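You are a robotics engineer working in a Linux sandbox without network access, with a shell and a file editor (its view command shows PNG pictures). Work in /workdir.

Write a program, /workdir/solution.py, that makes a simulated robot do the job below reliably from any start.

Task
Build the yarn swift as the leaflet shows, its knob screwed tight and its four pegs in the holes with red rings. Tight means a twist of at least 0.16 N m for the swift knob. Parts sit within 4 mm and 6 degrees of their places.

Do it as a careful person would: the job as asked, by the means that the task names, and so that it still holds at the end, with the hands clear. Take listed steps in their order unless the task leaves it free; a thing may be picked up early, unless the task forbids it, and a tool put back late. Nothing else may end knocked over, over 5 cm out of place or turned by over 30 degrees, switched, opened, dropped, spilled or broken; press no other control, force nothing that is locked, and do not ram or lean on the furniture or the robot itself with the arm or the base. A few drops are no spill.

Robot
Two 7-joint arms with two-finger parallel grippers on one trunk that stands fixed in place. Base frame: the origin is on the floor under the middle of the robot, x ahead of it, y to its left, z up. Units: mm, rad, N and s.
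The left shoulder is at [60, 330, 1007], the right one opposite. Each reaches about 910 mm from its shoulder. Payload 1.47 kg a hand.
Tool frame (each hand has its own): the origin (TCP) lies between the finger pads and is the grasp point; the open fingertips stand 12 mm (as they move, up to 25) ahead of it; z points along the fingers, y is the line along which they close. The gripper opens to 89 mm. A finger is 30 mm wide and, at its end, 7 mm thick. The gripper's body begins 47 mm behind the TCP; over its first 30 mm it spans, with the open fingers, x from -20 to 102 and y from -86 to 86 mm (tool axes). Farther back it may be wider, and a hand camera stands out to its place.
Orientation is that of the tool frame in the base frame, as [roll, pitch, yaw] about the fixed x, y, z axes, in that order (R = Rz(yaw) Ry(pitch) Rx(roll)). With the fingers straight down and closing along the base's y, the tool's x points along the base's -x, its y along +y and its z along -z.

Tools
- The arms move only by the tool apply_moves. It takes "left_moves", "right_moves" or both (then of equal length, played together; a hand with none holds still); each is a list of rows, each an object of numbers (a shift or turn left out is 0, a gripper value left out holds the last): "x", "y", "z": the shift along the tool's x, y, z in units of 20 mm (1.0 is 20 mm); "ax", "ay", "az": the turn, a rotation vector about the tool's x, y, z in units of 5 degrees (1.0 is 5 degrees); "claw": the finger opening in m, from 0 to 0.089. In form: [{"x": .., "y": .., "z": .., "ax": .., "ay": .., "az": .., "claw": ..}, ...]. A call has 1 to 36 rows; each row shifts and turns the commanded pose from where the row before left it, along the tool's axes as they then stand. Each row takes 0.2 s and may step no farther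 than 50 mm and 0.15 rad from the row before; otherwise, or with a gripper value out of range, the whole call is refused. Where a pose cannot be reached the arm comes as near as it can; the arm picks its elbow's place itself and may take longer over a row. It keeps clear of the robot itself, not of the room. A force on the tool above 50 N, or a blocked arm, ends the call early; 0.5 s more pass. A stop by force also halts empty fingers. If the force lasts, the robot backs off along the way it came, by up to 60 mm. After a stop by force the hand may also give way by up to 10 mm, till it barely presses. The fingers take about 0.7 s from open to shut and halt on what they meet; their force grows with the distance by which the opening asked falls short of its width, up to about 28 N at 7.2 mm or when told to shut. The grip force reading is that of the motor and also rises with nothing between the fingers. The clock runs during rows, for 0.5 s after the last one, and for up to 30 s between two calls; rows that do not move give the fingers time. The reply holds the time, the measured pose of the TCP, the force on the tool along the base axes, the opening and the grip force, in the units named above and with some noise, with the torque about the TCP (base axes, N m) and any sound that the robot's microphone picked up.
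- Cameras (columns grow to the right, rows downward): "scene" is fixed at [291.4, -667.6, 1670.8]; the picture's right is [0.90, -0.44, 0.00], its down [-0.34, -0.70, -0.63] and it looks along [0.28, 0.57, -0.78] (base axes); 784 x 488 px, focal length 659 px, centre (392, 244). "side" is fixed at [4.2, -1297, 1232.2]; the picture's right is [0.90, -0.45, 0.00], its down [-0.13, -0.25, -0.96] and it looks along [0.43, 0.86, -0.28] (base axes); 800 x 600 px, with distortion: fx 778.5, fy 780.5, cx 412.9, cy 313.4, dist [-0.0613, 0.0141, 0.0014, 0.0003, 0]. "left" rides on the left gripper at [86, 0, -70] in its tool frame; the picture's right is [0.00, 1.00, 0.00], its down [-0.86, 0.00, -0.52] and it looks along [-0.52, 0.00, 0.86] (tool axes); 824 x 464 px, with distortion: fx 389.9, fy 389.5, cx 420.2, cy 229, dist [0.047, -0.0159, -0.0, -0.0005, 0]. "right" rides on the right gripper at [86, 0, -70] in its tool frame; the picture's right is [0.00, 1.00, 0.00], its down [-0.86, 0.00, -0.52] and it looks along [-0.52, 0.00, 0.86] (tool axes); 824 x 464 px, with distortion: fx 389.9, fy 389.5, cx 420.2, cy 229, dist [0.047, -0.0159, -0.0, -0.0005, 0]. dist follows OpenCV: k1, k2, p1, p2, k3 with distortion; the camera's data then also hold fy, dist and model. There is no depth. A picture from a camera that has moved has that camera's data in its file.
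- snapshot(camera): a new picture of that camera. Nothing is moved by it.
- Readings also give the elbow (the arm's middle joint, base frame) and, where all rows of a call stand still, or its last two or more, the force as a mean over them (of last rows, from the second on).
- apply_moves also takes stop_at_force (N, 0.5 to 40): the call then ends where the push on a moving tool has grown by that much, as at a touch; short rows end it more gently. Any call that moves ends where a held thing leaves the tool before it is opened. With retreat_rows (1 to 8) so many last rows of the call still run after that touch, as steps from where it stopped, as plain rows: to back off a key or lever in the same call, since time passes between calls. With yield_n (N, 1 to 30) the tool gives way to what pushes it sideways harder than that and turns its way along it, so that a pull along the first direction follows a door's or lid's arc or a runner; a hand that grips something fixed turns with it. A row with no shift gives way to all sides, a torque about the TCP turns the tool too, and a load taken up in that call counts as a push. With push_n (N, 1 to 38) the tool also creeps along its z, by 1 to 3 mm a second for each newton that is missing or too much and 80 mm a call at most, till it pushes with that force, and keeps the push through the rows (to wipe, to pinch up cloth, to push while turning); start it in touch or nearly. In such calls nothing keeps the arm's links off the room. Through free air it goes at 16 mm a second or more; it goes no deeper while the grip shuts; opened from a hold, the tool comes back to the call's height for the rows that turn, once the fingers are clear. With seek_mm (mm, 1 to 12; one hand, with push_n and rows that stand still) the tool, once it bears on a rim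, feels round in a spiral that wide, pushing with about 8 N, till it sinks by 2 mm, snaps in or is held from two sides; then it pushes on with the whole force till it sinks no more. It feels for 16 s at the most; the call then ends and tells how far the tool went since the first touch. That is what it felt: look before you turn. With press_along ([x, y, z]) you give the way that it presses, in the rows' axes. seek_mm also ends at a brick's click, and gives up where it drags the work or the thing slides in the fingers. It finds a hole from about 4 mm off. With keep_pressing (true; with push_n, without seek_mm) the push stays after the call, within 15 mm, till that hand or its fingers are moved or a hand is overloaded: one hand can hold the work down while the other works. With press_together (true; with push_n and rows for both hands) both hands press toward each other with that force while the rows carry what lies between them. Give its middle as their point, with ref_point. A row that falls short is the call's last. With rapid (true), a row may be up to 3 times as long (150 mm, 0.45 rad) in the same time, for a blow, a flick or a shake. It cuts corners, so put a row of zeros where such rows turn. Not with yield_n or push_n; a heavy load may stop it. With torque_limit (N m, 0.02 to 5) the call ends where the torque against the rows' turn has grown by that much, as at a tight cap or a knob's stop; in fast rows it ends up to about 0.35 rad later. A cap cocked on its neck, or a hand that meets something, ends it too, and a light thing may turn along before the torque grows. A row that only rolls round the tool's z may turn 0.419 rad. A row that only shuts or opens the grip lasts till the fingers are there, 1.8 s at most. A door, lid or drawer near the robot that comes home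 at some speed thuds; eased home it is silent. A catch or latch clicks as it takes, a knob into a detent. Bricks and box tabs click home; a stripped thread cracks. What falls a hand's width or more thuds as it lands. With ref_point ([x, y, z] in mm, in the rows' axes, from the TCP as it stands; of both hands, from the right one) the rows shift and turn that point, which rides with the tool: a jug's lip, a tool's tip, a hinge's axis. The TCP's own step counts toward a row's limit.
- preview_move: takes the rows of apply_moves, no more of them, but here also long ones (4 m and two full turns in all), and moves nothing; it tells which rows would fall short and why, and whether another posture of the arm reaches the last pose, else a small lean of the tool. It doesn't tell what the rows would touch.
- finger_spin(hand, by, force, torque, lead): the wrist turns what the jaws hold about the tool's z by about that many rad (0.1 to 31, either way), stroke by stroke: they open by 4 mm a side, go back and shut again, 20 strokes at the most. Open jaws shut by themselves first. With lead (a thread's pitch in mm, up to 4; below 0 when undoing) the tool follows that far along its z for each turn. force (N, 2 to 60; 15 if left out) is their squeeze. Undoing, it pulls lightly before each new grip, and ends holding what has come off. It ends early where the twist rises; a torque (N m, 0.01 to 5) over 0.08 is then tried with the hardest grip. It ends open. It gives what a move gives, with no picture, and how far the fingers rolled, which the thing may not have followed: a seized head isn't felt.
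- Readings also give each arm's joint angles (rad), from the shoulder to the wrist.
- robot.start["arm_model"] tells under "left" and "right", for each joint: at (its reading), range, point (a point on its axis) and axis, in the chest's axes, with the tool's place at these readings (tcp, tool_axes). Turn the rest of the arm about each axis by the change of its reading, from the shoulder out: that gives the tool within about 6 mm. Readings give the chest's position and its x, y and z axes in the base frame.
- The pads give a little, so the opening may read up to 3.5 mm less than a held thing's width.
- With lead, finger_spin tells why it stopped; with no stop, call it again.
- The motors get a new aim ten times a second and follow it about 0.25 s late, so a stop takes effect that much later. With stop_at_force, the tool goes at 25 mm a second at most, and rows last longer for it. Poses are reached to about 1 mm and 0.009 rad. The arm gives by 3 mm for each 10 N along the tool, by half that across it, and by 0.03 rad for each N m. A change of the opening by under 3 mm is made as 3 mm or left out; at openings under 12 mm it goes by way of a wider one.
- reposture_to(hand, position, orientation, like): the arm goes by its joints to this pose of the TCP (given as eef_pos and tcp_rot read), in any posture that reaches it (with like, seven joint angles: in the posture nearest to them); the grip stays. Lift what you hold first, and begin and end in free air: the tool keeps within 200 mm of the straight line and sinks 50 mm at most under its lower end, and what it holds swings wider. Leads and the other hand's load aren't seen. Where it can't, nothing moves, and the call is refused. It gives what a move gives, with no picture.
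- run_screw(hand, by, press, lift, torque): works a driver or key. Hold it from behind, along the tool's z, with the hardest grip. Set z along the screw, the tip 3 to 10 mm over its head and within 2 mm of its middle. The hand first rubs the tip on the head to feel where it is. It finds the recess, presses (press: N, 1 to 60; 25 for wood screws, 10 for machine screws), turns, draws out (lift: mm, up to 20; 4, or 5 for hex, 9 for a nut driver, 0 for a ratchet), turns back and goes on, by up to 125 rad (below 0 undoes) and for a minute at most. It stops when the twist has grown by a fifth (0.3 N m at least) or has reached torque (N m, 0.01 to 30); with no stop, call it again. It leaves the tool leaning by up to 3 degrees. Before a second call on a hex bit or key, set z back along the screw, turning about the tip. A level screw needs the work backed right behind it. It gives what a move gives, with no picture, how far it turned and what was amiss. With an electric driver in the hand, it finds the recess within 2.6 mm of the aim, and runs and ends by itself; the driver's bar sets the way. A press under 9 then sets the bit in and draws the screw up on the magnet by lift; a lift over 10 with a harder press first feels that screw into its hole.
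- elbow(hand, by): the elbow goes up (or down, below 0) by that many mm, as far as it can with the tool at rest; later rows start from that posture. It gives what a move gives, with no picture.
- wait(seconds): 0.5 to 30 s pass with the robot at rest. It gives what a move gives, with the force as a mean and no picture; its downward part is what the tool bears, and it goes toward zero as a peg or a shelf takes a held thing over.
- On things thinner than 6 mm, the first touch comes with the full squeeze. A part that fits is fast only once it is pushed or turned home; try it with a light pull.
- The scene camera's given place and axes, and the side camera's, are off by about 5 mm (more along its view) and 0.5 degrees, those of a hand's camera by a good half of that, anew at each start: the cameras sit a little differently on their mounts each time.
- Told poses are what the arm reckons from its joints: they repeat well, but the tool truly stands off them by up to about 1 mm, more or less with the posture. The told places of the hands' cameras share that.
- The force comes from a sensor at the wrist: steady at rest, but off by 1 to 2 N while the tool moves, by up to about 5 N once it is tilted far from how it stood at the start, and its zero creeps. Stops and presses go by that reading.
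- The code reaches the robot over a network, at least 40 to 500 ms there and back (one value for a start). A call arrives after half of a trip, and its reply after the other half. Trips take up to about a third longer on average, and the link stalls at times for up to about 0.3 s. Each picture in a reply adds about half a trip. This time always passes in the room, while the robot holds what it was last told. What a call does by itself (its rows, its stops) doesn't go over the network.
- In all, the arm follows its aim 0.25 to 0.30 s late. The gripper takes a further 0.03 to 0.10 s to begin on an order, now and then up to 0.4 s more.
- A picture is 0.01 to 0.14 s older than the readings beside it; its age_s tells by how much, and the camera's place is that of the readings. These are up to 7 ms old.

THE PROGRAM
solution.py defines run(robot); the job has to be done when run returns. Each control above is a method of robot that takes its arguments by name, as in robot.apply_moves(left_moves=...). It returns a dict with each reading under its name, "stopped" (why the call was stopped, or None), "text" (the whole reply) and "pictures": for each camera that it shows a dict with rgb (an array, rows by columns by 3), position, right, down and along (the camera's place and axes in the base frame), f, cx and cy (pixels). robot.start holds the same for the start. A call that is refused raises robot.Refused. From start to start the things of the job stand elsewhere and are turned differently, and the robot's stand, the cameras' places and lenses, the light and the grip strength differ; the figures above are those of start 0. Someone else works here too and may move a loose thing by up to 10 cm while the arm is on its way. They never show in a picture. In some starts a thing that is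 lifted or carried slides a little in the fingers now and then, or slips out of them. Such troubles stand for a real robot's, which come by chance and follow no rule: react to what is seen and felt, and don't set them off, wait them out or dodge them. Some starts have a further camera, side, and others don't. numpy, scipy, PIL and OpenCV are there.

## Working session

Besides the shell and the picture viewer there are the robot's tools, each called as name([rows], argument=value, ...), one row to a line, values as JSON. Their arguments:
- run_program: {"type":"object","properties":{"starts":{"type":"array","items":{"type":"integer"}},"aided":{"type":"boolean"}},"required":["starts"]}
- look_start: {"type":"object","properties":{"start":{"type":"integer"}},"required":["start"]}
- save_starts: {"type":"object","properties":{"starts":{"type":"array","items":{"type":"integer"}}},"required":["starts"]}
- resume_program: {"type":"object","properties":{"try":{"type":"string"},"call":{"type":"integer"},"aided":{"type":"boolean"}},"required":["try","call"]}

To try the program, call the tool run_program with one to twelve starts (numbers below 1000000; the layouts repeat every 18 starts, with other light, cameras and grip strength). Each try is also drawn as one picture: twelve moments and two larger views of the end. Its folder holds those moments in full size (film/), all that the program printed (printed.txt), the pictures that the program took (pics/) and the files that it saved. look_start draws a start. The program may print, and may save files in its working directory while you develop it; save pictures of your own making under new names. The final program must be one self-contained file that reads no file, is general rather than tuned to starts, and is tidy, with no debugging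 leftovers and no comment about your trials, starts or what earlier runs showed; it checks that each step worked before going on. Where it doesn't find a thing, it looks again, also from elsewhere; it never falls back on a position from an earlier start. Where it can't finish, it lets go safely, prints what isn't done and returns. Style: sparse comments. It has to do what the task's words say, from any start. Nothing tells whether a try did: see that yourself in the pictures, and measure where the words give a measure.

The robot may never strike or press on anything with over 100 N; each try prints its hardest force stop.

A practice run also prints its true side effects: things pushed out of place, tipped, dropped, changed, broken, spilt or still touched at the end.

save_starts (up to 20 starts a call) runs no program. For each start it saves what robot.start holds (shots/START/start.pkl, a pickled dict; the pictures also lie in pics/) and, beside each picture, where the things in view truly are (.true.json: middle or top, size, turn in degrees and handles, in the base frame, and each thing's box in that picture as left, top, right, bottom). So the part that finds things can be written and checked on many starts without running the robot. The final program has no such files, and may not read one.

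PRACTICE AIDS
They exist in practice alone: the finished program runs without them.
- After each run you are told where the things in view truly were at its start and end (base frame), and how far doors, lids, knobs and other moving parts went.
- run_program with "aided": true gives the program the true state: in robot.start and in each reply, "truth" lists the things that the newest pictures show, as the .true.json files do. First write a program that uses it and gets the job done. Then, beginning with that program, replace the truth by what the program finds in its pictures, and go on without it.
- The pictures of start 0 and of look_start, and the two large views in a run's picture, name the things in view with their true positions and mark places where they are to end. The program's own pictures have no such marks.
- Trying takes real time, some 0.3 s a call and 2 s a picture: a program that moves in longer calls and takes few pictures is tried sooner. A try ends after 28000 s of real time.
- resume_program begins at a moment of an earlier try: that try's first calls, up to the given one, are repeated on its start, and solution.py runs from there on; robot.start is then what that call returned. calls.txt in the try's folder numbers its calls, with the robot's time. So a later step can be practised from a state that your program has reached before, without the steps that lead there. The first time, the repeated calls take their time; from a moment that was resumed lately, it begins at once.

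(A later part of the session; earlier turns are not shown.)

View /workdir/runs/051_start122/film.png

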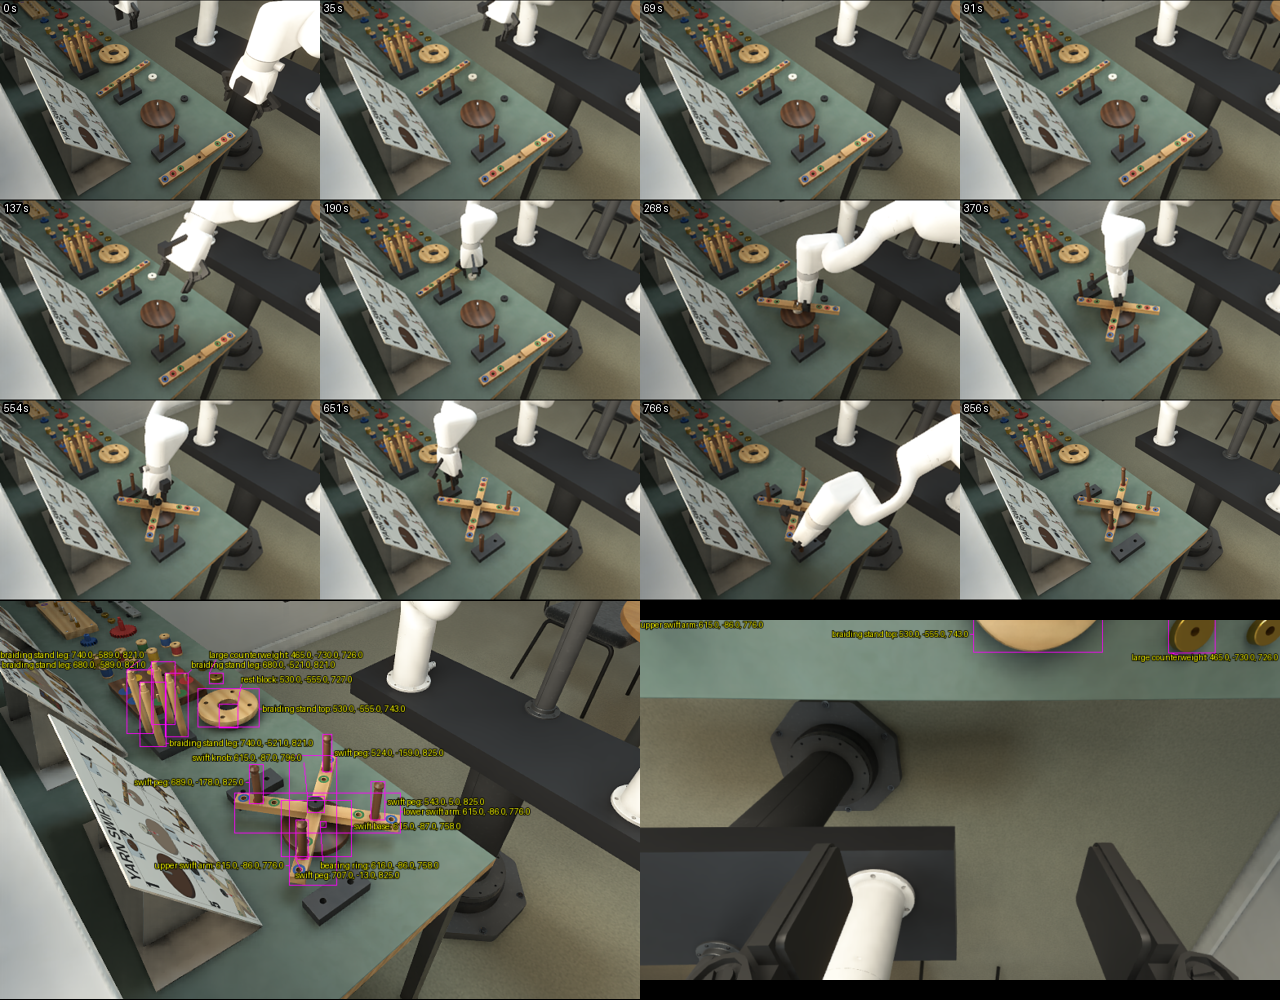

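run_program(starts=[124,125,126,127,128,129,130,131,132,133,134,135], aided=false)

```text
start 124: the program ran to its end; ended at 839 s after 377 calls; force stops 0; side effects: none; picture: runs/052_start124/film.png
truly, at the start (base frame, mm): swift base middle [683.0, -1.0, 758.0], turned -80.0 degrees; bearing ring middle [524.0, 52.0, 728.0], turned -162.0 degrees; lower swift arm middle [648.0, 243.0, 730.0], turned 1.0 degrees; upper swift arm middle [646.0, -290.0, 730.0], turned 2.0 degrees; swift peg middle [584.0, 169.0, 783.0], turned -113.0 degrees; swift peg middle [643.0, 144.0, 783.0], turned -113.0 degrees; swift peg middle [680.0, -174.0, 783.0], turned -93.0 degrees; swift peg middle [743.0, -178.0, 783.0], turned -93.0 degrees; swift knob middle [503.0, -154.0, 729.0], turned -45.0 degrees; peg block middle [613.0, 156.0, 732.0], turned -113.0 degrees; peg block middle [712.0, -176.0, 732.0], turned -93.0 degrees; braiding stand top middle [580.0, -455.0, 743.0], turned -90.0 degrees; rest block middle [580.0, -455.0, 727.0], turned -90.0 degrees; braiding stand leg middle [730.0, -421.0, 821.0], turned -90.0 degrees
truly, at the end (base frame, mm): swift base middle [683.0, -1.0, 758.0], turned -80.0 degrees; bearing ring middle [683.0, -2.0, 758.0], turned -157.0 degrees; lower swift arm middle [683.0, -1.0, 776.0], turned -120.0 degrees; upper swift arm middle [683.0, -1.0, 776.0], turned -30.0 degrees; swift peg middle [581.0, 57.0, 825.0], turned -130.0 degrees; swift peg middle [741.0, 101.0, 825.0], turned -113.0 degrees; swift peg middle [625.0, -103.0, 825.0], turned -86.0 degrees; swift peg middle [785.0, -59.0, 825.0], turned -83.0 degrees; swift knob middle [683.0, -1.0, 796.0], turned -35.0 degrees; braiding stand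 top middle [580.0, -455.0, 743.0], turned -90.0 degrees; rest block middle [580.0, -455.0, 727.0], turned -90.0 degrees; large counterweight middle [515.0, -630.0, 726.0], turned -90.0 degrees; braiding stand leg middle [730.0, -489.0, 821.0], turned -90.0 degrees; braiding stand leg middle [730.0, -421.0, 821.0], turned -90.0 degrees; braiding stand leg middle [790.0, -489.0, 821.0], turned -90.0 degrees
Setback: the bearing ring has slipped out of the fingers.
The swift is built, its knob is tight and its four pegs are in the red-ringed holes.

start 125: the program ran to its end; ended at 1735 s after 924 calls; force stops 0; side effects: swift peg1 on the floor; picture: runs/052_start125/film.png
truly, at the start (base frame, mm): swift base middle [419.0, -134.0, 758.0], turned 79.0 degrees; bearing ring middle [519.0, 0.0, 728.0], turned 80.0 degrees; lower swift arm middle [544.0, 148.0, 730.0], turned 6.0 degrees; upper swift arm middle [540.0, -334.0, 730.0], turned -3.0 degrees; swift peg middle [610.0, 62.0, 783.0], turned -94.0 degrees; swift peg middle [674.0, 57.0, 783.0], turned -94.0 degrees; swift peg middle [620.0, -271.0, 783.0], turned -86.0 degrees; swift peg middle [684.0, -266.0, 783.0], turned -86.0 degrees; swift knob middle [640.0, -431.0, 729.0], turned -120.0 degrees; peg block middle [642.0, 59.0, 732.0], turned -94.0 degrees; peg block middle [652.0, -268.0, 732.0], turned -86.0 degrees; braiding stand leg middle [630.0, -521.0, 821.0], turned -90.0 degrees; braiding stand top middle [480.0, -555.0, 743.0], turned -90.0 degrees; braiding stand leg middle [690.0, -521.0, 821.0], turned -90.0 degrees; rest block middle [480.0, -555.0, 727.0], turned -90.0 degrees; braiding stand leg middle [630.0, -589.0, 821.0], turned -90.0 degrees
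truly, at the end (base frame, mm): swift base middle [418.0, -134.0, 758.0], turned 76.0 degrees; bearing ring middle [418.0, -134.0, 758.0], turned 57.0 degrees; lower swift arm middle [418.0, -134.0, 776.0], turned -45.0 degrees; upper swift arm middle [419.0, -134.0, 776.0], turned 44.0 degrees; swift peg middle [-81.0, 159.0, 55.0], turned 101.0 degrees; swift peg middle [365.0, 329.0, 9.0], turned -164.0 degrees; swift peg middle [501.0, -217.0, 825.0], turned -82.0 degrees; swift peg middle [502.0, -52.0, 825.0], turned -63.0 degrees; swift knob middle [418.0, -134.0, 796.0], turned -114.0 degrees; braiding stand top middle [480.0, -555.0, 743.0], turned -90.0 degrees; braiding stand leg middle [630.0, -521.0, 821.0], turned -90.0 degrees; rest block middle [480.0, -555.0, 727.0], turned -90.0 degrees; braiding stand leg middle [630.0, -589.0, 821.0], turned -90.0 degrees; braiding stand leg middle [690.0, -521.0, 821.0], turned -90.0 degrees; braiding stand leg middle [690.0, -589.0, 821.0], turned -90.0 degrees; large counterweight middle [415.0, -730.0, 726.0], turned -90.0 degrees
Setback: the swift is not where it was.
Setback: the peg has slipped out of the fingers.
Setback: the swift is not where it was.
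Setback: the peg has slipped out of the fingers.
Setback: no peg is seen lying about.
Setback: no peg is seen lying about.
Setback: the peg is not where it was.
Setback: no peg is seen lying about.
Setback: no peg is seen lying about.
Setback: no peg is seen lying about.
Not done: putting on 2 x peg.

start 126: the program ran to its end; ended at 710 s after 335 calls; force stops 0; side effects: none; picture: runs/052_start126/film.png
truly, at the start (base frame, mm): swift base middle [671.0, -42.0, 758.0], turned -115.0 degrees; bearing ring middle [459.0, -164.0, 728.0], turned 111.0 degrees; lower swift arm middle [602.0, 215.0, 730.0], turned -2.0 degrees; upper swift arm middle [631.0, -356.0, 730.0], turned -7.0 degrees; swift peg middle [649.0, 114.0, 783.0], turned -73.0 degrees; swift peg middle [711.0, 133.0, 783.0], turned -73.0 degrees; swift peg middle [642.0, -233.0, 783.0], turned -72.0 degrees; swift peg middle [703.0, -213.0, 783.0], turned -72.0 degrees; swift knob middle [539.0, -22.0, 729.0], turned 76.0 degrees; peg block middle [672.0, -223.0, 732.0], turned -72.0 degrees; peg block middle [680.0, 123.0, 732.0], turned -73.0 degrees
truly, at the end (base frame, mm): swift base middle [670.0, -43.0, 758.0], turned -119.0 degrees; bearing ring middle [671.0, -43.0, 758.0], turned 117.0 degrees; lower swift arm middle [671.0, -43.0, 776.0], turned -53.0 degrees; upper swift arm middle [671.0, -43.0, 776.0], turned 37.0 degrees; swift peg middle [600.0, 51.0, 825.0], turned -84.0 degrees; swift peg middle [764.0, 27.0, 825.0], turned -74.0 degrees; swift peg middle [577.0, -113.0, 825.0], turned -67.0 degrees; swift peg middle [741.0, -136.0, 825.0], turned -35.0 degrees; swift knob middle [670.0, -43.0, 796.0], turned 75.0 degrees; braiding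 stand top middle [530.0, -505.0, 743.0], turned -90.0 degrees; rest block middle [530.0, -505.0, 727.0], turned -90.0 degrees; braiding stand leg middle [680.0, -471.0, 821.0], turned -90.0 degrees; braiding stand leg middle [680.0, -539.0, 821.0], turned -90.0 degrees; large counterweight middle [465.0, -680.0, 726.0], turned -90.0 degrees; braiding stand leg middle [740.0, -471.0, 821.0], turned -90.0 degrees; braiding stand leg middle [740.0, -539.0, 821.0], turned -90.0 degrees
The swift is built, its knob is tight and its four pegs are in the red-ringed holes.

start 127: the program ran to its end; ended at 725 s after 329 calls; force stops 0; side effects: none; picture: runs/052_start127/film.png
truly, at the start (base frame, mm): swift base middle [543.0, -128.0, 758.0], turned -10.0 degrees; bearing ring middle [343.0, -21.0, 728.0], turned -171.0 degrees; lower swift arm middle [472.0, 112.0, 730.0], turned 2.0 degrees; upper swift arm middle [538.0, -397.0, 730.0], turned -180.0 degrees; swift peg middle [441.0, 13.0, 783.0], turned -74.0 degrees; swift peg middle [502.0, 31.0, 783.0], turned -74.0 degrees; swift peg middle [465.0, -289.0, 783.0], turned -86.0 degrees; swift peg middle [528.0, -285.0, 783.0], turned -86.0 degrees; swift knob middle [361.0, -319.0, 729.0], turned 53.0 degrees; peg block middle [471.0, 22.0, 732.0], turned -74.0 degrees; peg block middle [497.0, -287.0, 732.0], turned -86.0 degrees; braiding stand leg middle [580.0, -571.0, 821.0], turned -90.0 degrees; braiding stand leg middle [640.0, -571.0, 821.0], turned -90.0 degrees; braiding stand top middle [430.0, -605.0, 743.0], turned -90.0 degrees; rest block middle [430.0, -605.0, 727.0], turned -90.0 degrees; braiding stand leg middle [580.0, -639.0, 821.0], turned -90.0 degrees
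truly, at the end (base frame, mm): swift base middle [543.0, -127.0, 758.0], turned -12.0 degrees; bearing ring middle [543.0, -127.0, 758.0], turned -104.0 degrees; lower swift arm middle [543.0, -127.0, 776.0], turned -40.0 degrees; upper swift arm middle [543.0, -127.0, 776.0], turned -130.0 degrees; swift peg middle [618.0, -38.0, 825.0], turned -115.0 degrees; swift peg middle [453.0, -52.0, 825.0], turned -96.0 degrees; swift peg middle [632.0, -203.0, 825.0], turned 43.0 degrees; swift peg middle [467.0, -217.0, 825.0], turned -75.0 degrees; swift knob middle [543.0, -127.0, 796.0], turned 85.0 degrees; braiding stand leg middle [580.0, -571.0, 821.0], turned -90.0 degrees; braiding stand top middle [430.0, -605.0, 743.0], turned -90.0 degrees; braiding stand leg middle [580.0, -639.0, 821.0], turned -90.0 degrees; braiding stand leg middle [640.0, -571.0, 821.0], turned -90.0 degrees; rest block middle [430.0, -605.0, 727.0], turned -90.0 degrees; braiding stand leg middle [640.0, -639.0, 821.0], turned -90.0 degrees; peg block middle [497.0, -287.0, 732.0], turned -86.0 degrees
The swift is built, its knob is tight and its four pegs are in the red-ringed holes.

start 128: the program ran to its end; ended at 898 s after 409 calls; force stops 0; side effects: none; picture: runs/052_start128/film.png
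truly, at the start (base frame, mm): swift base middle [633.0, -35.0, 758.0], turned 91.0 degrees; bearing ring middle [409.0, -25.0, 728.0], turned -122.0 degrees; lower swift arm middle [529.0, 255.0, 730.0], turned 3.0 degrees; upper swift arm middle [630.0, -305.0, 730.0], turned 2.0 degrees; swift peg middle [440.0, 56.0, 783.0], turned -67.0 degrees; swift peg middle [499.0, 82.0, 783.0], turned -67.0 degrees; swift peg middle [566.0, -152.0, 783.0], turned -92.0 degrees; swift peg middle [630.0, -154.0, 783.0], turned -92.0 degrees; swift knob middle [435.0, -146.0, 729.0], turned -111.0 degrees; braiding stand leg middle [630.0, -421.0, 821.0], turned -90.0 degrees; braiding stand leg middle [690.0, -421.0, 821.0], turned -90.0 degrees; peg block middle [598.0, -153.0, 732.0], turned -92.0 degrees; braiding stand leg middle [630.0, -489.0, 821.0], turned -90.0 degrees; braiding stand leg middle [690.0, -489.0, 821.0], turned -90.0 degrees; peg block middle [470.0, 69.0, 732.0], turned -67.0 degrees; leg block middle [660.0, -455.0, 733.0], turned -90.0 degrees
truly, at the end (base frame, mm): swift base middle [633.0, -35.0, 758.0], turned 90.0 degrees; bearing ring middle [633.0, -36.0, 758.0], turned -93.0 degrees; lower swift arm middle [633.0, -36.0, 776.0], turned -55.0 degrees; upper swift arm middle [633.0, -36.0, 776.0], turned 34.0 degrees; swift peg middle [566.0, 61.0, 825.0], turned -52.0 degrees; swift peg middle [536.0, -102.0, 825.0], turned -45.0 degrees; swift peg middle [729.0, 30.0, 825.0], turned -67.0 degrees; swift peg middle [699.0, -132.0, 825.0], turned -67.0 degrees; swift knob middle [633.0, -35.0, 796.0], turned -120.0 degrees; braiding stand top middle [480.0, -455.0, 743.0], turned -90.0 degrees; braiding stand leg middle [630.0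, -489.0, 821.0], turned -90.0 degrees; braiding stand leg middle [630.0, -421.0, 821.0], turned -90.0 degrees; rest block middle [480.0, -455.0, 727.0], turned -90.0 degrees; large counterweight middle [415.0, -630.0, 726.0], turned -90.0 degrees; braiding stand leg middle [690.0, -489.0, 821.0], turned -90.0 degrees; braiding stand leg middle [690.0, -421.0, 821.0], turned -90.0 degrees
Setback: the lower arm has slipped out of the fingers.
Setback: the lower arm is not between the fingers.
The swift is built, its knob is tight and its four pegs are in the red-ringed holes.

start 129: the program ran to its end; ended at 738 s after 334 calls; force stops 0; side effects: none; picture: runs/052_start129/film.png
truly, at the start (base frame, mm): swift base middle [558.0, -45.0, 758.0], turned 10.0 degrees; bearing ring middle [386.0, -39.0, 728.0], turned -164.0 degrees; lower swift arm middle [526.0, 206.0, 730.0], turned -3.0 degrees; upper swift arm middle [556.0, -350.0, 730.0], turned -3.0 degrees; swift peg middle [636.0, 93.0, 783.0], turned -62.0 degrees; swift peg middle [692.0, 124.0, 783.0], turned -62.0 degrees; swift peg middle [511.0, -197.0, 783.0], turned -71.0 degrees; swift peg middle [571.0, -176.0, 783.0], turned -71.0 degrees; swift knob middle [445.0, 89.0, 729.0], turned 102.0 degrees; peg block middle [541.0, -187.0, 732.0], turned -71.0 degrees; peg block middle [664.0, 108.0, 732.0], turned -62.0 degrees; braiding stand leg middle [630.0, -471.0, 821.0], turned -90.0 degrees; braiding stand top middle [480.0, -505.0, 743.0], turned -90.0 degrees; rest block middle [480.0, -505.0, 727.0], turned -90.0 degrees; braiding stand leg middle [690.0, -471.0, 821.0], turned -90.0 degrees
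truly, at the end (base frame, mm): swift base middle [557.0, -45.0, 758.0], turned 8.0 degrees; bearing ring middle [557.0, -45.0, 758.0], turned -146.0 degrees; lower swift arm middle [557.0, -45.0, 776.0], turned -64.0 degrees; upper swift arm middle [558.0, -45.0, 776.0], turned 26.0 degrees; swift peg middle [452.0, -96.0, 825.0], turned -99.0 degrees; swift peg middle [507.0, 60.0, 825.0], turned -76.0 degrees; swift peg middle [608.0, -151.0, 825.0], turned -75.0 degrees; swift peg middle [663.0, 5.0, 825.0], turned -74.0 degrees; swift knob middle [557.0, -45.0, 796.0], turned 108.0 degrees; braiding stand top middle [480.0, -505.0, 743.0], turned -90.0 degrees; braiding stand leg middle [630.0, -471.0, 821.0], turned -90.0 degrees; braiding stand leg middle [630.0, -539.0, 821.0], turned -90.0 degrees; rest block middle [480.0, -505.0, 727.0], turned -90.0 degrees; braiding stand leg middle [690.0, -471.0, 821.0], turned -90.0 degrees; braiding stand leg middle [690.0, -539.0, 821.0], turned -90.0 degrees; large counterweight middle [415.0, -680.0, 726.0], turned -90.0 degrees
The swift is built, its knob is tight and its four pegs are in the red-ringed holes.

start 130: the program ran to its end; ended at 780 s after 331 calls; force stops 0; side effects: none; picture: runs/052_start130/film.png
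truly, at the start (base frame, mm): swift base middle [617.0, -94.0, 758.0], turned 89.0 degrees; bearing ring middle [433.0, -36.0, 728.0], turned -123.0 degrees; lower swift arm middle [584.0, 110.0, 730.0], turned 2.0 degrees; upper swift arm middle [579.0, -340.0, 730.0], turned -1.0 degrees; swift peg middle [554.0, 43.0, 783.0], turned -91.0 degrees; swift peg middle [618.0, 42.0, 783.0], turned -91.0 degrees; swift peg middle [533.0, -274.0, 783.0], turned -79.0 degrees; swift peg middle [596.0, -262.0, 783.0], turned -79.0 degrees; swift knob middle [452.0, -274.0, 729.0], turned 85.0 degrees; peg block middle [586.0, 43.0, 732.0], turned -91.0 degrees; peg block middle [564.0, -268.0, 732.0], turned -79.0 degrees
truly, at the end (base frame, mm): swift base middle [616.0, -94.0, 758.0], turned 88.0 degrees; bearing ring middle [616.0, -94.0, 758.0], turned -104.0 degrees; lower swift arm middle [616.0, -94.0, 776.0], turned 51.0 degrees; upper swift arm middle [617.0, -94.0, 776.0], turned -39.0 degrees; swift peg middle [543.0, -185.0, 825.0], turned -73.0 degrees; swift peg middle [525.0, -21.0, 825.0], turned -94.0 degrees; swift peg middle [690.0, -3.0, 825.0], turned -77.0 degrees; swift peg middle [708.0, -168.0, 825.0], turned -140.0 degrees; swift knob middle [616.0, -94.0, 796.0], turned -25.0 degrees; braiding stand top middle [530.0, -555.0, 743.0], turned -90.0 degrees; rest block middle [530.0, -555.0, 727.0], turned -90.0 degrees; braiding stand leg middle [680.0, -521.0, 821.0], turned -90.0 degrees; braiding stand leg middle [680.0, -589.0, 821.0], turned -90.0 degrees; large counterweight middle [465.0, -730.0, 726.0], turned -90.0 degrees; braiding stand leg middle [740.0, -521.0, 821.0], turned -90.0 degrees; peg block middle [564.0, -268.0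, 732.0], turned -79.0 degrees
The swift is built, its knob is tight and its four pegs are in the red-ringed holes.

start 131: the program ran to its end; ended at 789 s after 383 calls; force stops 0; side effects: none; picture: runs/052_start131/film.png
truly, at the start (base frame, mm): swift base middle [591.0, -53.0, 758.0], turned 142.0 degrees; bearing ring middle [428.0, 73.0, 728.0], turned -85.0 degrees; lower swift arm middle [568.0, 186.0, 730.0], turned 175.0 degrees; upper swift arm middle [615.0, -317.0, 730.0], turned 5.0 degrees; swift peg middle [551.0, 97.0, 783.0], turned -76.0 degrees; swift peg middle [613.0, 112.0, 783.0], turned -76.0 degrees; swift peg middle [480.0, -203.0, 783.0], turned -107.0 degrees; swift peg middle [541.0, -222.0, 783.0], turned -107.0 degrees; swift knob middle [368.0, -19.0, 729.0], turned 114.0 degrees; peg block middle [511.0, -213.0, 732.0], turned -107.0 degrees; peg block middle [582.0, 104.0, 732.0], turned -76.0 degrees; braiding stand leg middle [630.0, -471.0, 821.0], turned -90.0 degrees; braiding stand top middle [480.0, -505.0, 743.0], turned -90.0 degrees
truly, at the end (base frame, mm): swift base middle [590.0, -53.0, 758.0], turned 142.0 degrees; bearing ring middle [590.0, -52.0, 758.0], turned -84.0 degrees; lower swift arm middle [590.0, -53.0, 776.0], turned 125.0 degrees; upper swift arm middle [590.0, -52.0, 776.0], turned 35.0 degrees; swift peg middle [523.0, 43.0, 825.0], turned -95.0 degrees; swift peg middle [495.0, -120.0, 825.0], turned -111.0 degrees; swift peg middle [658.0, -149.0, 825.0], turned -52.0 degrees; swift peg middle [686.0, 15.0, 825.0], turned -102.0 degrees; swift knob middle [590.0, -53.0, 796.0], turned 132.0 degrees; braiding stand top middle [480.0, -505.0, 743.0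], turned -90.0 degrees; braiding stand leg middle [630.0, -471.0, 821.0], turned -90.0 degrees; braiding stand leg middle [630.0, -539.0, 821.0], turned -90.0 degrees; rest block middle [480.0, -505.0, 727.0], turned -90.0 degrees; braiding stand leg middle [690.0, -471.0, 821.0], turned -90.0 degrees; braiding stand leg middle [690.0, -539.0, 821.0], turned -90.0 degrees; large counterweight middle [415.0, -680.0, 726.0], turned -90.0 degrees
The swift is built, its knob is tight and its four pegs are in the red-ringed holes.

start 132: the program ran to its end; ended at 760 s after 324 calls; force stops 0; side effects: none; picture: runs/052_start132/film.png
truly, at the start (base frame, mm): swift base middle [472.0, -66.0, 758.0], turned -89.0 degrees; bearing ring middle [610.0, -35.0, 728.0], turned 104.0 degrees; lower swift arm middle [526.0, 219.0, 730.0], turned 179.0 degrees; upper swift arm middle [483.0, -318.0, 730.0], turned -20.0 degrees; swift peg middle [571.0, 130.0, 783.0], turned -126.0 degrees; swift peg middle [623.0, 93.0, 783.0], turned -126.0 degrees; swift peg middle [475.0, -187.0, 783.0], turned -95.0 degrees; swift peg middle [539.0, -192.0, 783.0], turned -95.0 degrees; swift knob middle [603.0, -106.0, 729.0], turned 20.0 degrees; peg block middle [507.0, -190.0, 732.0], turned -95.0 degrees; peg block middle [597.0, 112.0, 732.0], turned -126.0 degrees; braiding stand leg middle [580.0, -471.0, 821.0], turned -90.0 degrees; leaflet middle [799.0, -159.0, 853.0], turned -82.0 degrees; braiding stand leg middle [640.0, -471.0, 821.0], turned -90.0 degrees
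truly, at the end (base frame, mm): swift base middle [472.0, -66.0, 758.0], turned -89.0 degrees; bearing ring middle [472.0, -66.0, 758.0], turned 124.0 degrees; lower swift arm middle [472.0, -66.0, 776.0], turned 141.0 degrees; upper swift arm middle [472.0, -66.0, 776.0], turned 51.0 degrees; swift peg middle [545.0, 26.0, 825.0], turned -140.0 degrees; swift peg middle [399.0, -157.0, 825.0], turned -135.0 degrees; swift peg middle [563.0, -139.0, 825.0], turned -52.0 degrees; swift peg middle [380.0, 7.0, 825.0], turned 56.0 degrees; swift knob middle [472.0, -66.0, 796.0], turned 3.0 degrees; braiding stand leg middle [580.0, -471.0, 821.0], turned -90.0 degrees; braiding stand leg middle [580.0, -539.0, 821.0], turned -90.0 degrees; braiding stand top middle [430.0, -505.0, 743.0], turned -90.0 degrees; rest block middle [430.0, -505.0, 727.0], turned -90.0 degrees; braiding stand leg middle [640.0, -471.0, 821.0], turned -90.0 degrees; braiding stand leg middle [640.0, -539.0, 821.0], turned -90.0 degrees; leg block middle [610.0, -505.0, 733.0], turned -90.0 degrees
The swift is built, its knob is tight and its four pegs are in the red-ringed holes.

start 133: the program ran to its end; ended at 817 s after 330 calls; force stops 0; side effects: none; picture: runs/052_start133/film.png
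truly, at the start (base frame, mm): swift base middle [595.0, -78.0, 758.0], turned 178.0 degrees; bearing ring middle [488.0, 63.0, 728.0], turned 74.0 degrees; lower swift arm middle [554.0, 146.0, 730.0], turned -1.0 degrees; upper swift arm middle [415.0, -145.0, 730.0], turned -96.0 degrees; swift peg middle [591.0, 80.0, 783.0], turned -103.0 degrees; swift peg middle [653.0, 66.0, 783.0], turned -103.0 degrees; swift peg middle [615.0, -263.0, 783.0], turned -84.0 degrees; swift peg middle [679.0, -256.0, 783.0], turned -84.0 degrees; swift knob middle [596.0, -191.0, 729.0], turned 147.0 degrees; peg block middle [622.0, 73.0, 732.0], turned -103.0 degrees; peg block middle [647.0, -260.0, 732.0], turned -84.0 degrees; braiding stand leg middle [630.0, -521.0, 821.0], turned -90.0 degrees
truly, at the end (base frame, mm): swift base middle [595.0, -79.0, 758.0], turned 178.0 degrees; bearing ring middle [595.0, -79.0, 758.0], turned 32.0 degrees; lower swift arm middle [596.0, -79.0, 776.0], turned -53.0 degrees; upper swift arm middle [596.0, -79.0, 776.0], turned -143.0 degrees; swift peg middle [689.0, -9.0, 825.0], turned -132.0 degrees; swift peg middle [502.0, -148.0, 825.0], turned -178.0 degrees; swift peg middle [525.0, 15.0, 825.0], turned -88.0 degrees; swift peg middle [666.0, -172.0, 825.0], turned -110.0 degrees; swift knob middle [595.0, -79.0, 796.0], turned 126.0 degrees; braiding stand top middle [480.0, -555.0, 743.0], turned -90.0 degrees; braiding stand leg middle [630.0, -521.0, 821.0], turned -90.0 degrees; rest block middle [480.0, -555.0, 727.0], turned -90.0 degrees; braiding stand leg middle [630.0, -589.0, 821.0], turned -90.0 degrees; braiding stand leg middle [690.0, -521.0, 821.0], turned -90.0 degrees; braiding stand leg middle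 [690.0, -589.0, 821.0], turned -90.0 degrees; large counterweight middle [415.0, -730.0, 726.0], turned -90.0 degrees
The swift is built, its knob is tight and its four pegs are in the red-ringed holes.

start 134: the program ran to its end; ended at 841 s after 333 calls; force stops 0; side effects: none; picture: runs/052_start134/film.png
truly, at the start (base frame, mm): swift base middle [427.0, 6.0, 758.0], turned 179.0 degrees; bearing ring middle [453.0, -135.0, 728.0], turned -89.0 degrees; lower swift arm middle [598.0, 152.0, 730.0], turned 0.0 degrees; upper swift arm middle [524.0, -347.0, 730.0], turned 157.0 degrees; swift peg middle [563.0, -66.0, 783.0], turned -58.0 degrees; swift peg middle [617.0, -32.0, 783.0], turned -58.0 degrees; swift peg middle [458.0, -200.0, 783.0], turned -88.0 degrees; swift peg middle [522.0, -198.0, 783.0], turned -88.0 degrees; swift knob middle [639.0, -169.0, 729.0], turned -37.0 degrees; peg block middle [490.0, -199.0, 732.0], turned -88.0 degrees; peg block middle [590.0, -49.0, 732.0], turned -58.0 degrees; braiding stand leg middle [630.0, -521.0, 821.0], turned -90.0 degrees
truly, at the end (base frame, mm): swift base middle [426.0, 4.0, 758.0], turned 176.0 degrees; bearing ring middle [426.0, 4.0, 758.0], turned -129.0 degrees; lower swift arm middle [426.0, 4.0, 776.0], turned -62.0 degrees; upper swift arm middle [426.0, 4.0, 776.0], turned -152.0 degrees; swift peg middle [482.0, -99.0, 825.0], turned -49.0 degrees; swift peg middle [371.0, 107.0, 825.0], turned -28.0 degrees; swift peg middle [529.0, 59.0, 825.0], turned -73.0 degrees; swift peg middle [323.0, -52.0, 825.0], turned -60.0 degrees; swift knob middle [426.0, 4.0, 796.0], turned -7.0 degrees; braiding stand top middle [480.0, -555.0, 743.0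], turned -90.0 degrees; braiding stand leg middle [630.0, -521.0, 821.0], turned -90.0 degrees; rest block middle [480.0, -555.0, 727.0], turned -90.0 degrees; braiding stand leg middle [630.0, -589.0, 821.0], turned -90.0 degrees; braiding stand leg middle [690.0, -521.0, 821.0], turned -90.0 degrees; braiding stand leg middle [690.0, -589.0, 821.0], turned -90.0 degrees; large counterweight middle [415.0, -730.0, 726.0], turned -90.0 degrees
The swift is built, its knob is tight and its four pegs are in the red-ringed holes.

start 135: the program ran to its end; ended at 790 s after 336 calls; force stops 0; side effects: none; picture: runs/052_start135/film.png
truly, at the start (base frame, mm): swift base middle [602.0, -63.0, 758.0], turned 156.0 degrees; bearing ring middle [528.0, 134.0, 728.0], turned 11.0 degrees; lower swift arm middle [589.0, 212.0, 730.0], turned 0.0 degrees; upper swift arm middle [577.0, -332.0, 730.0], turned 15.0 degrees; swift peg middle [620.0, 113.0, 783.0], turned -111.0 degrees; swift peg middle [680.0, 90.0, 783.0], turned -111.0 degrees; swift peg middle [582.0, -218.0, 783.0], turned -91.0 degrees; swift peg middle [646.0, -219.0, 783.0], turned -91.0 degrees; swift knob middle [456.0, -94.0, 729.0], turned 76.0 degrees; peg block middle [614.0, -219.0, 732.0], turned -91.0 degrees; peg block middle [650.0, 102.0, 732.0], turned -111.0 degrees; braiding stand leg middle [630.0, -471.0, 821.0], turned -90.0 degrees; braiding stand top middle [480.0, -505.0, 743.0], turned -90.0 degrees; rest block middle [480.0, -505.0, 727.0], turned -90.0 degrees; braiding stand leg middle [690.0, -471.0, 821.0], turned -90.0 degrees
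truly, at the end (base frame, mm): swift base middle [602.0, -63.0, 758.0], turned 155.0 degrees; bearing ring middle [602.0, -64.0, 758.0], turned 1.0 degrees; lower swift arm middle [602.0, -64.0, 776.0], turned -51.0 degrees; upper swift arm middle [602.0, -64.0, 776.0], turned 39.0 degrees; swift peg middle [692.0, 10.0, 825.0], turned -121.0 degrees; swift peg middle [528.0, 27.0, 825.0], turned -111.0 degrees; swift peg middle [511.0, -138.0, 825.0], turned -83.0 degrees; swift peg middle [676.0, -154.0, 825.0], turned -107.0 degrees; swift knob middle [602.0, -63.0, 796.0], turned 90.0 degrees; braiding stand top middle [480.0, -505.0, 743.0], turned -90.0 degrees; braiding stand leg middle [630.0, -471.0, 821.0], turned -90.0 degrees; braiding stand leg middle [630.0, -539.0, 821.0], turned -90.0 degrees; rest block middle [480.0, -505.0, 727.0], turned -90.0 degrees; braiding stand leg middle [690.0, -471.0, 821.0], turned -90.0 degrees; braiding stand leg middle [690.0, -539.0, 821.0], turned -90.0 degrees; large counterweight middle [415.0, -680.0, 726.0], turned -90.0 degrees
The swift is built, its knob is tight and its four pegs are in the red-ringed holes.
```

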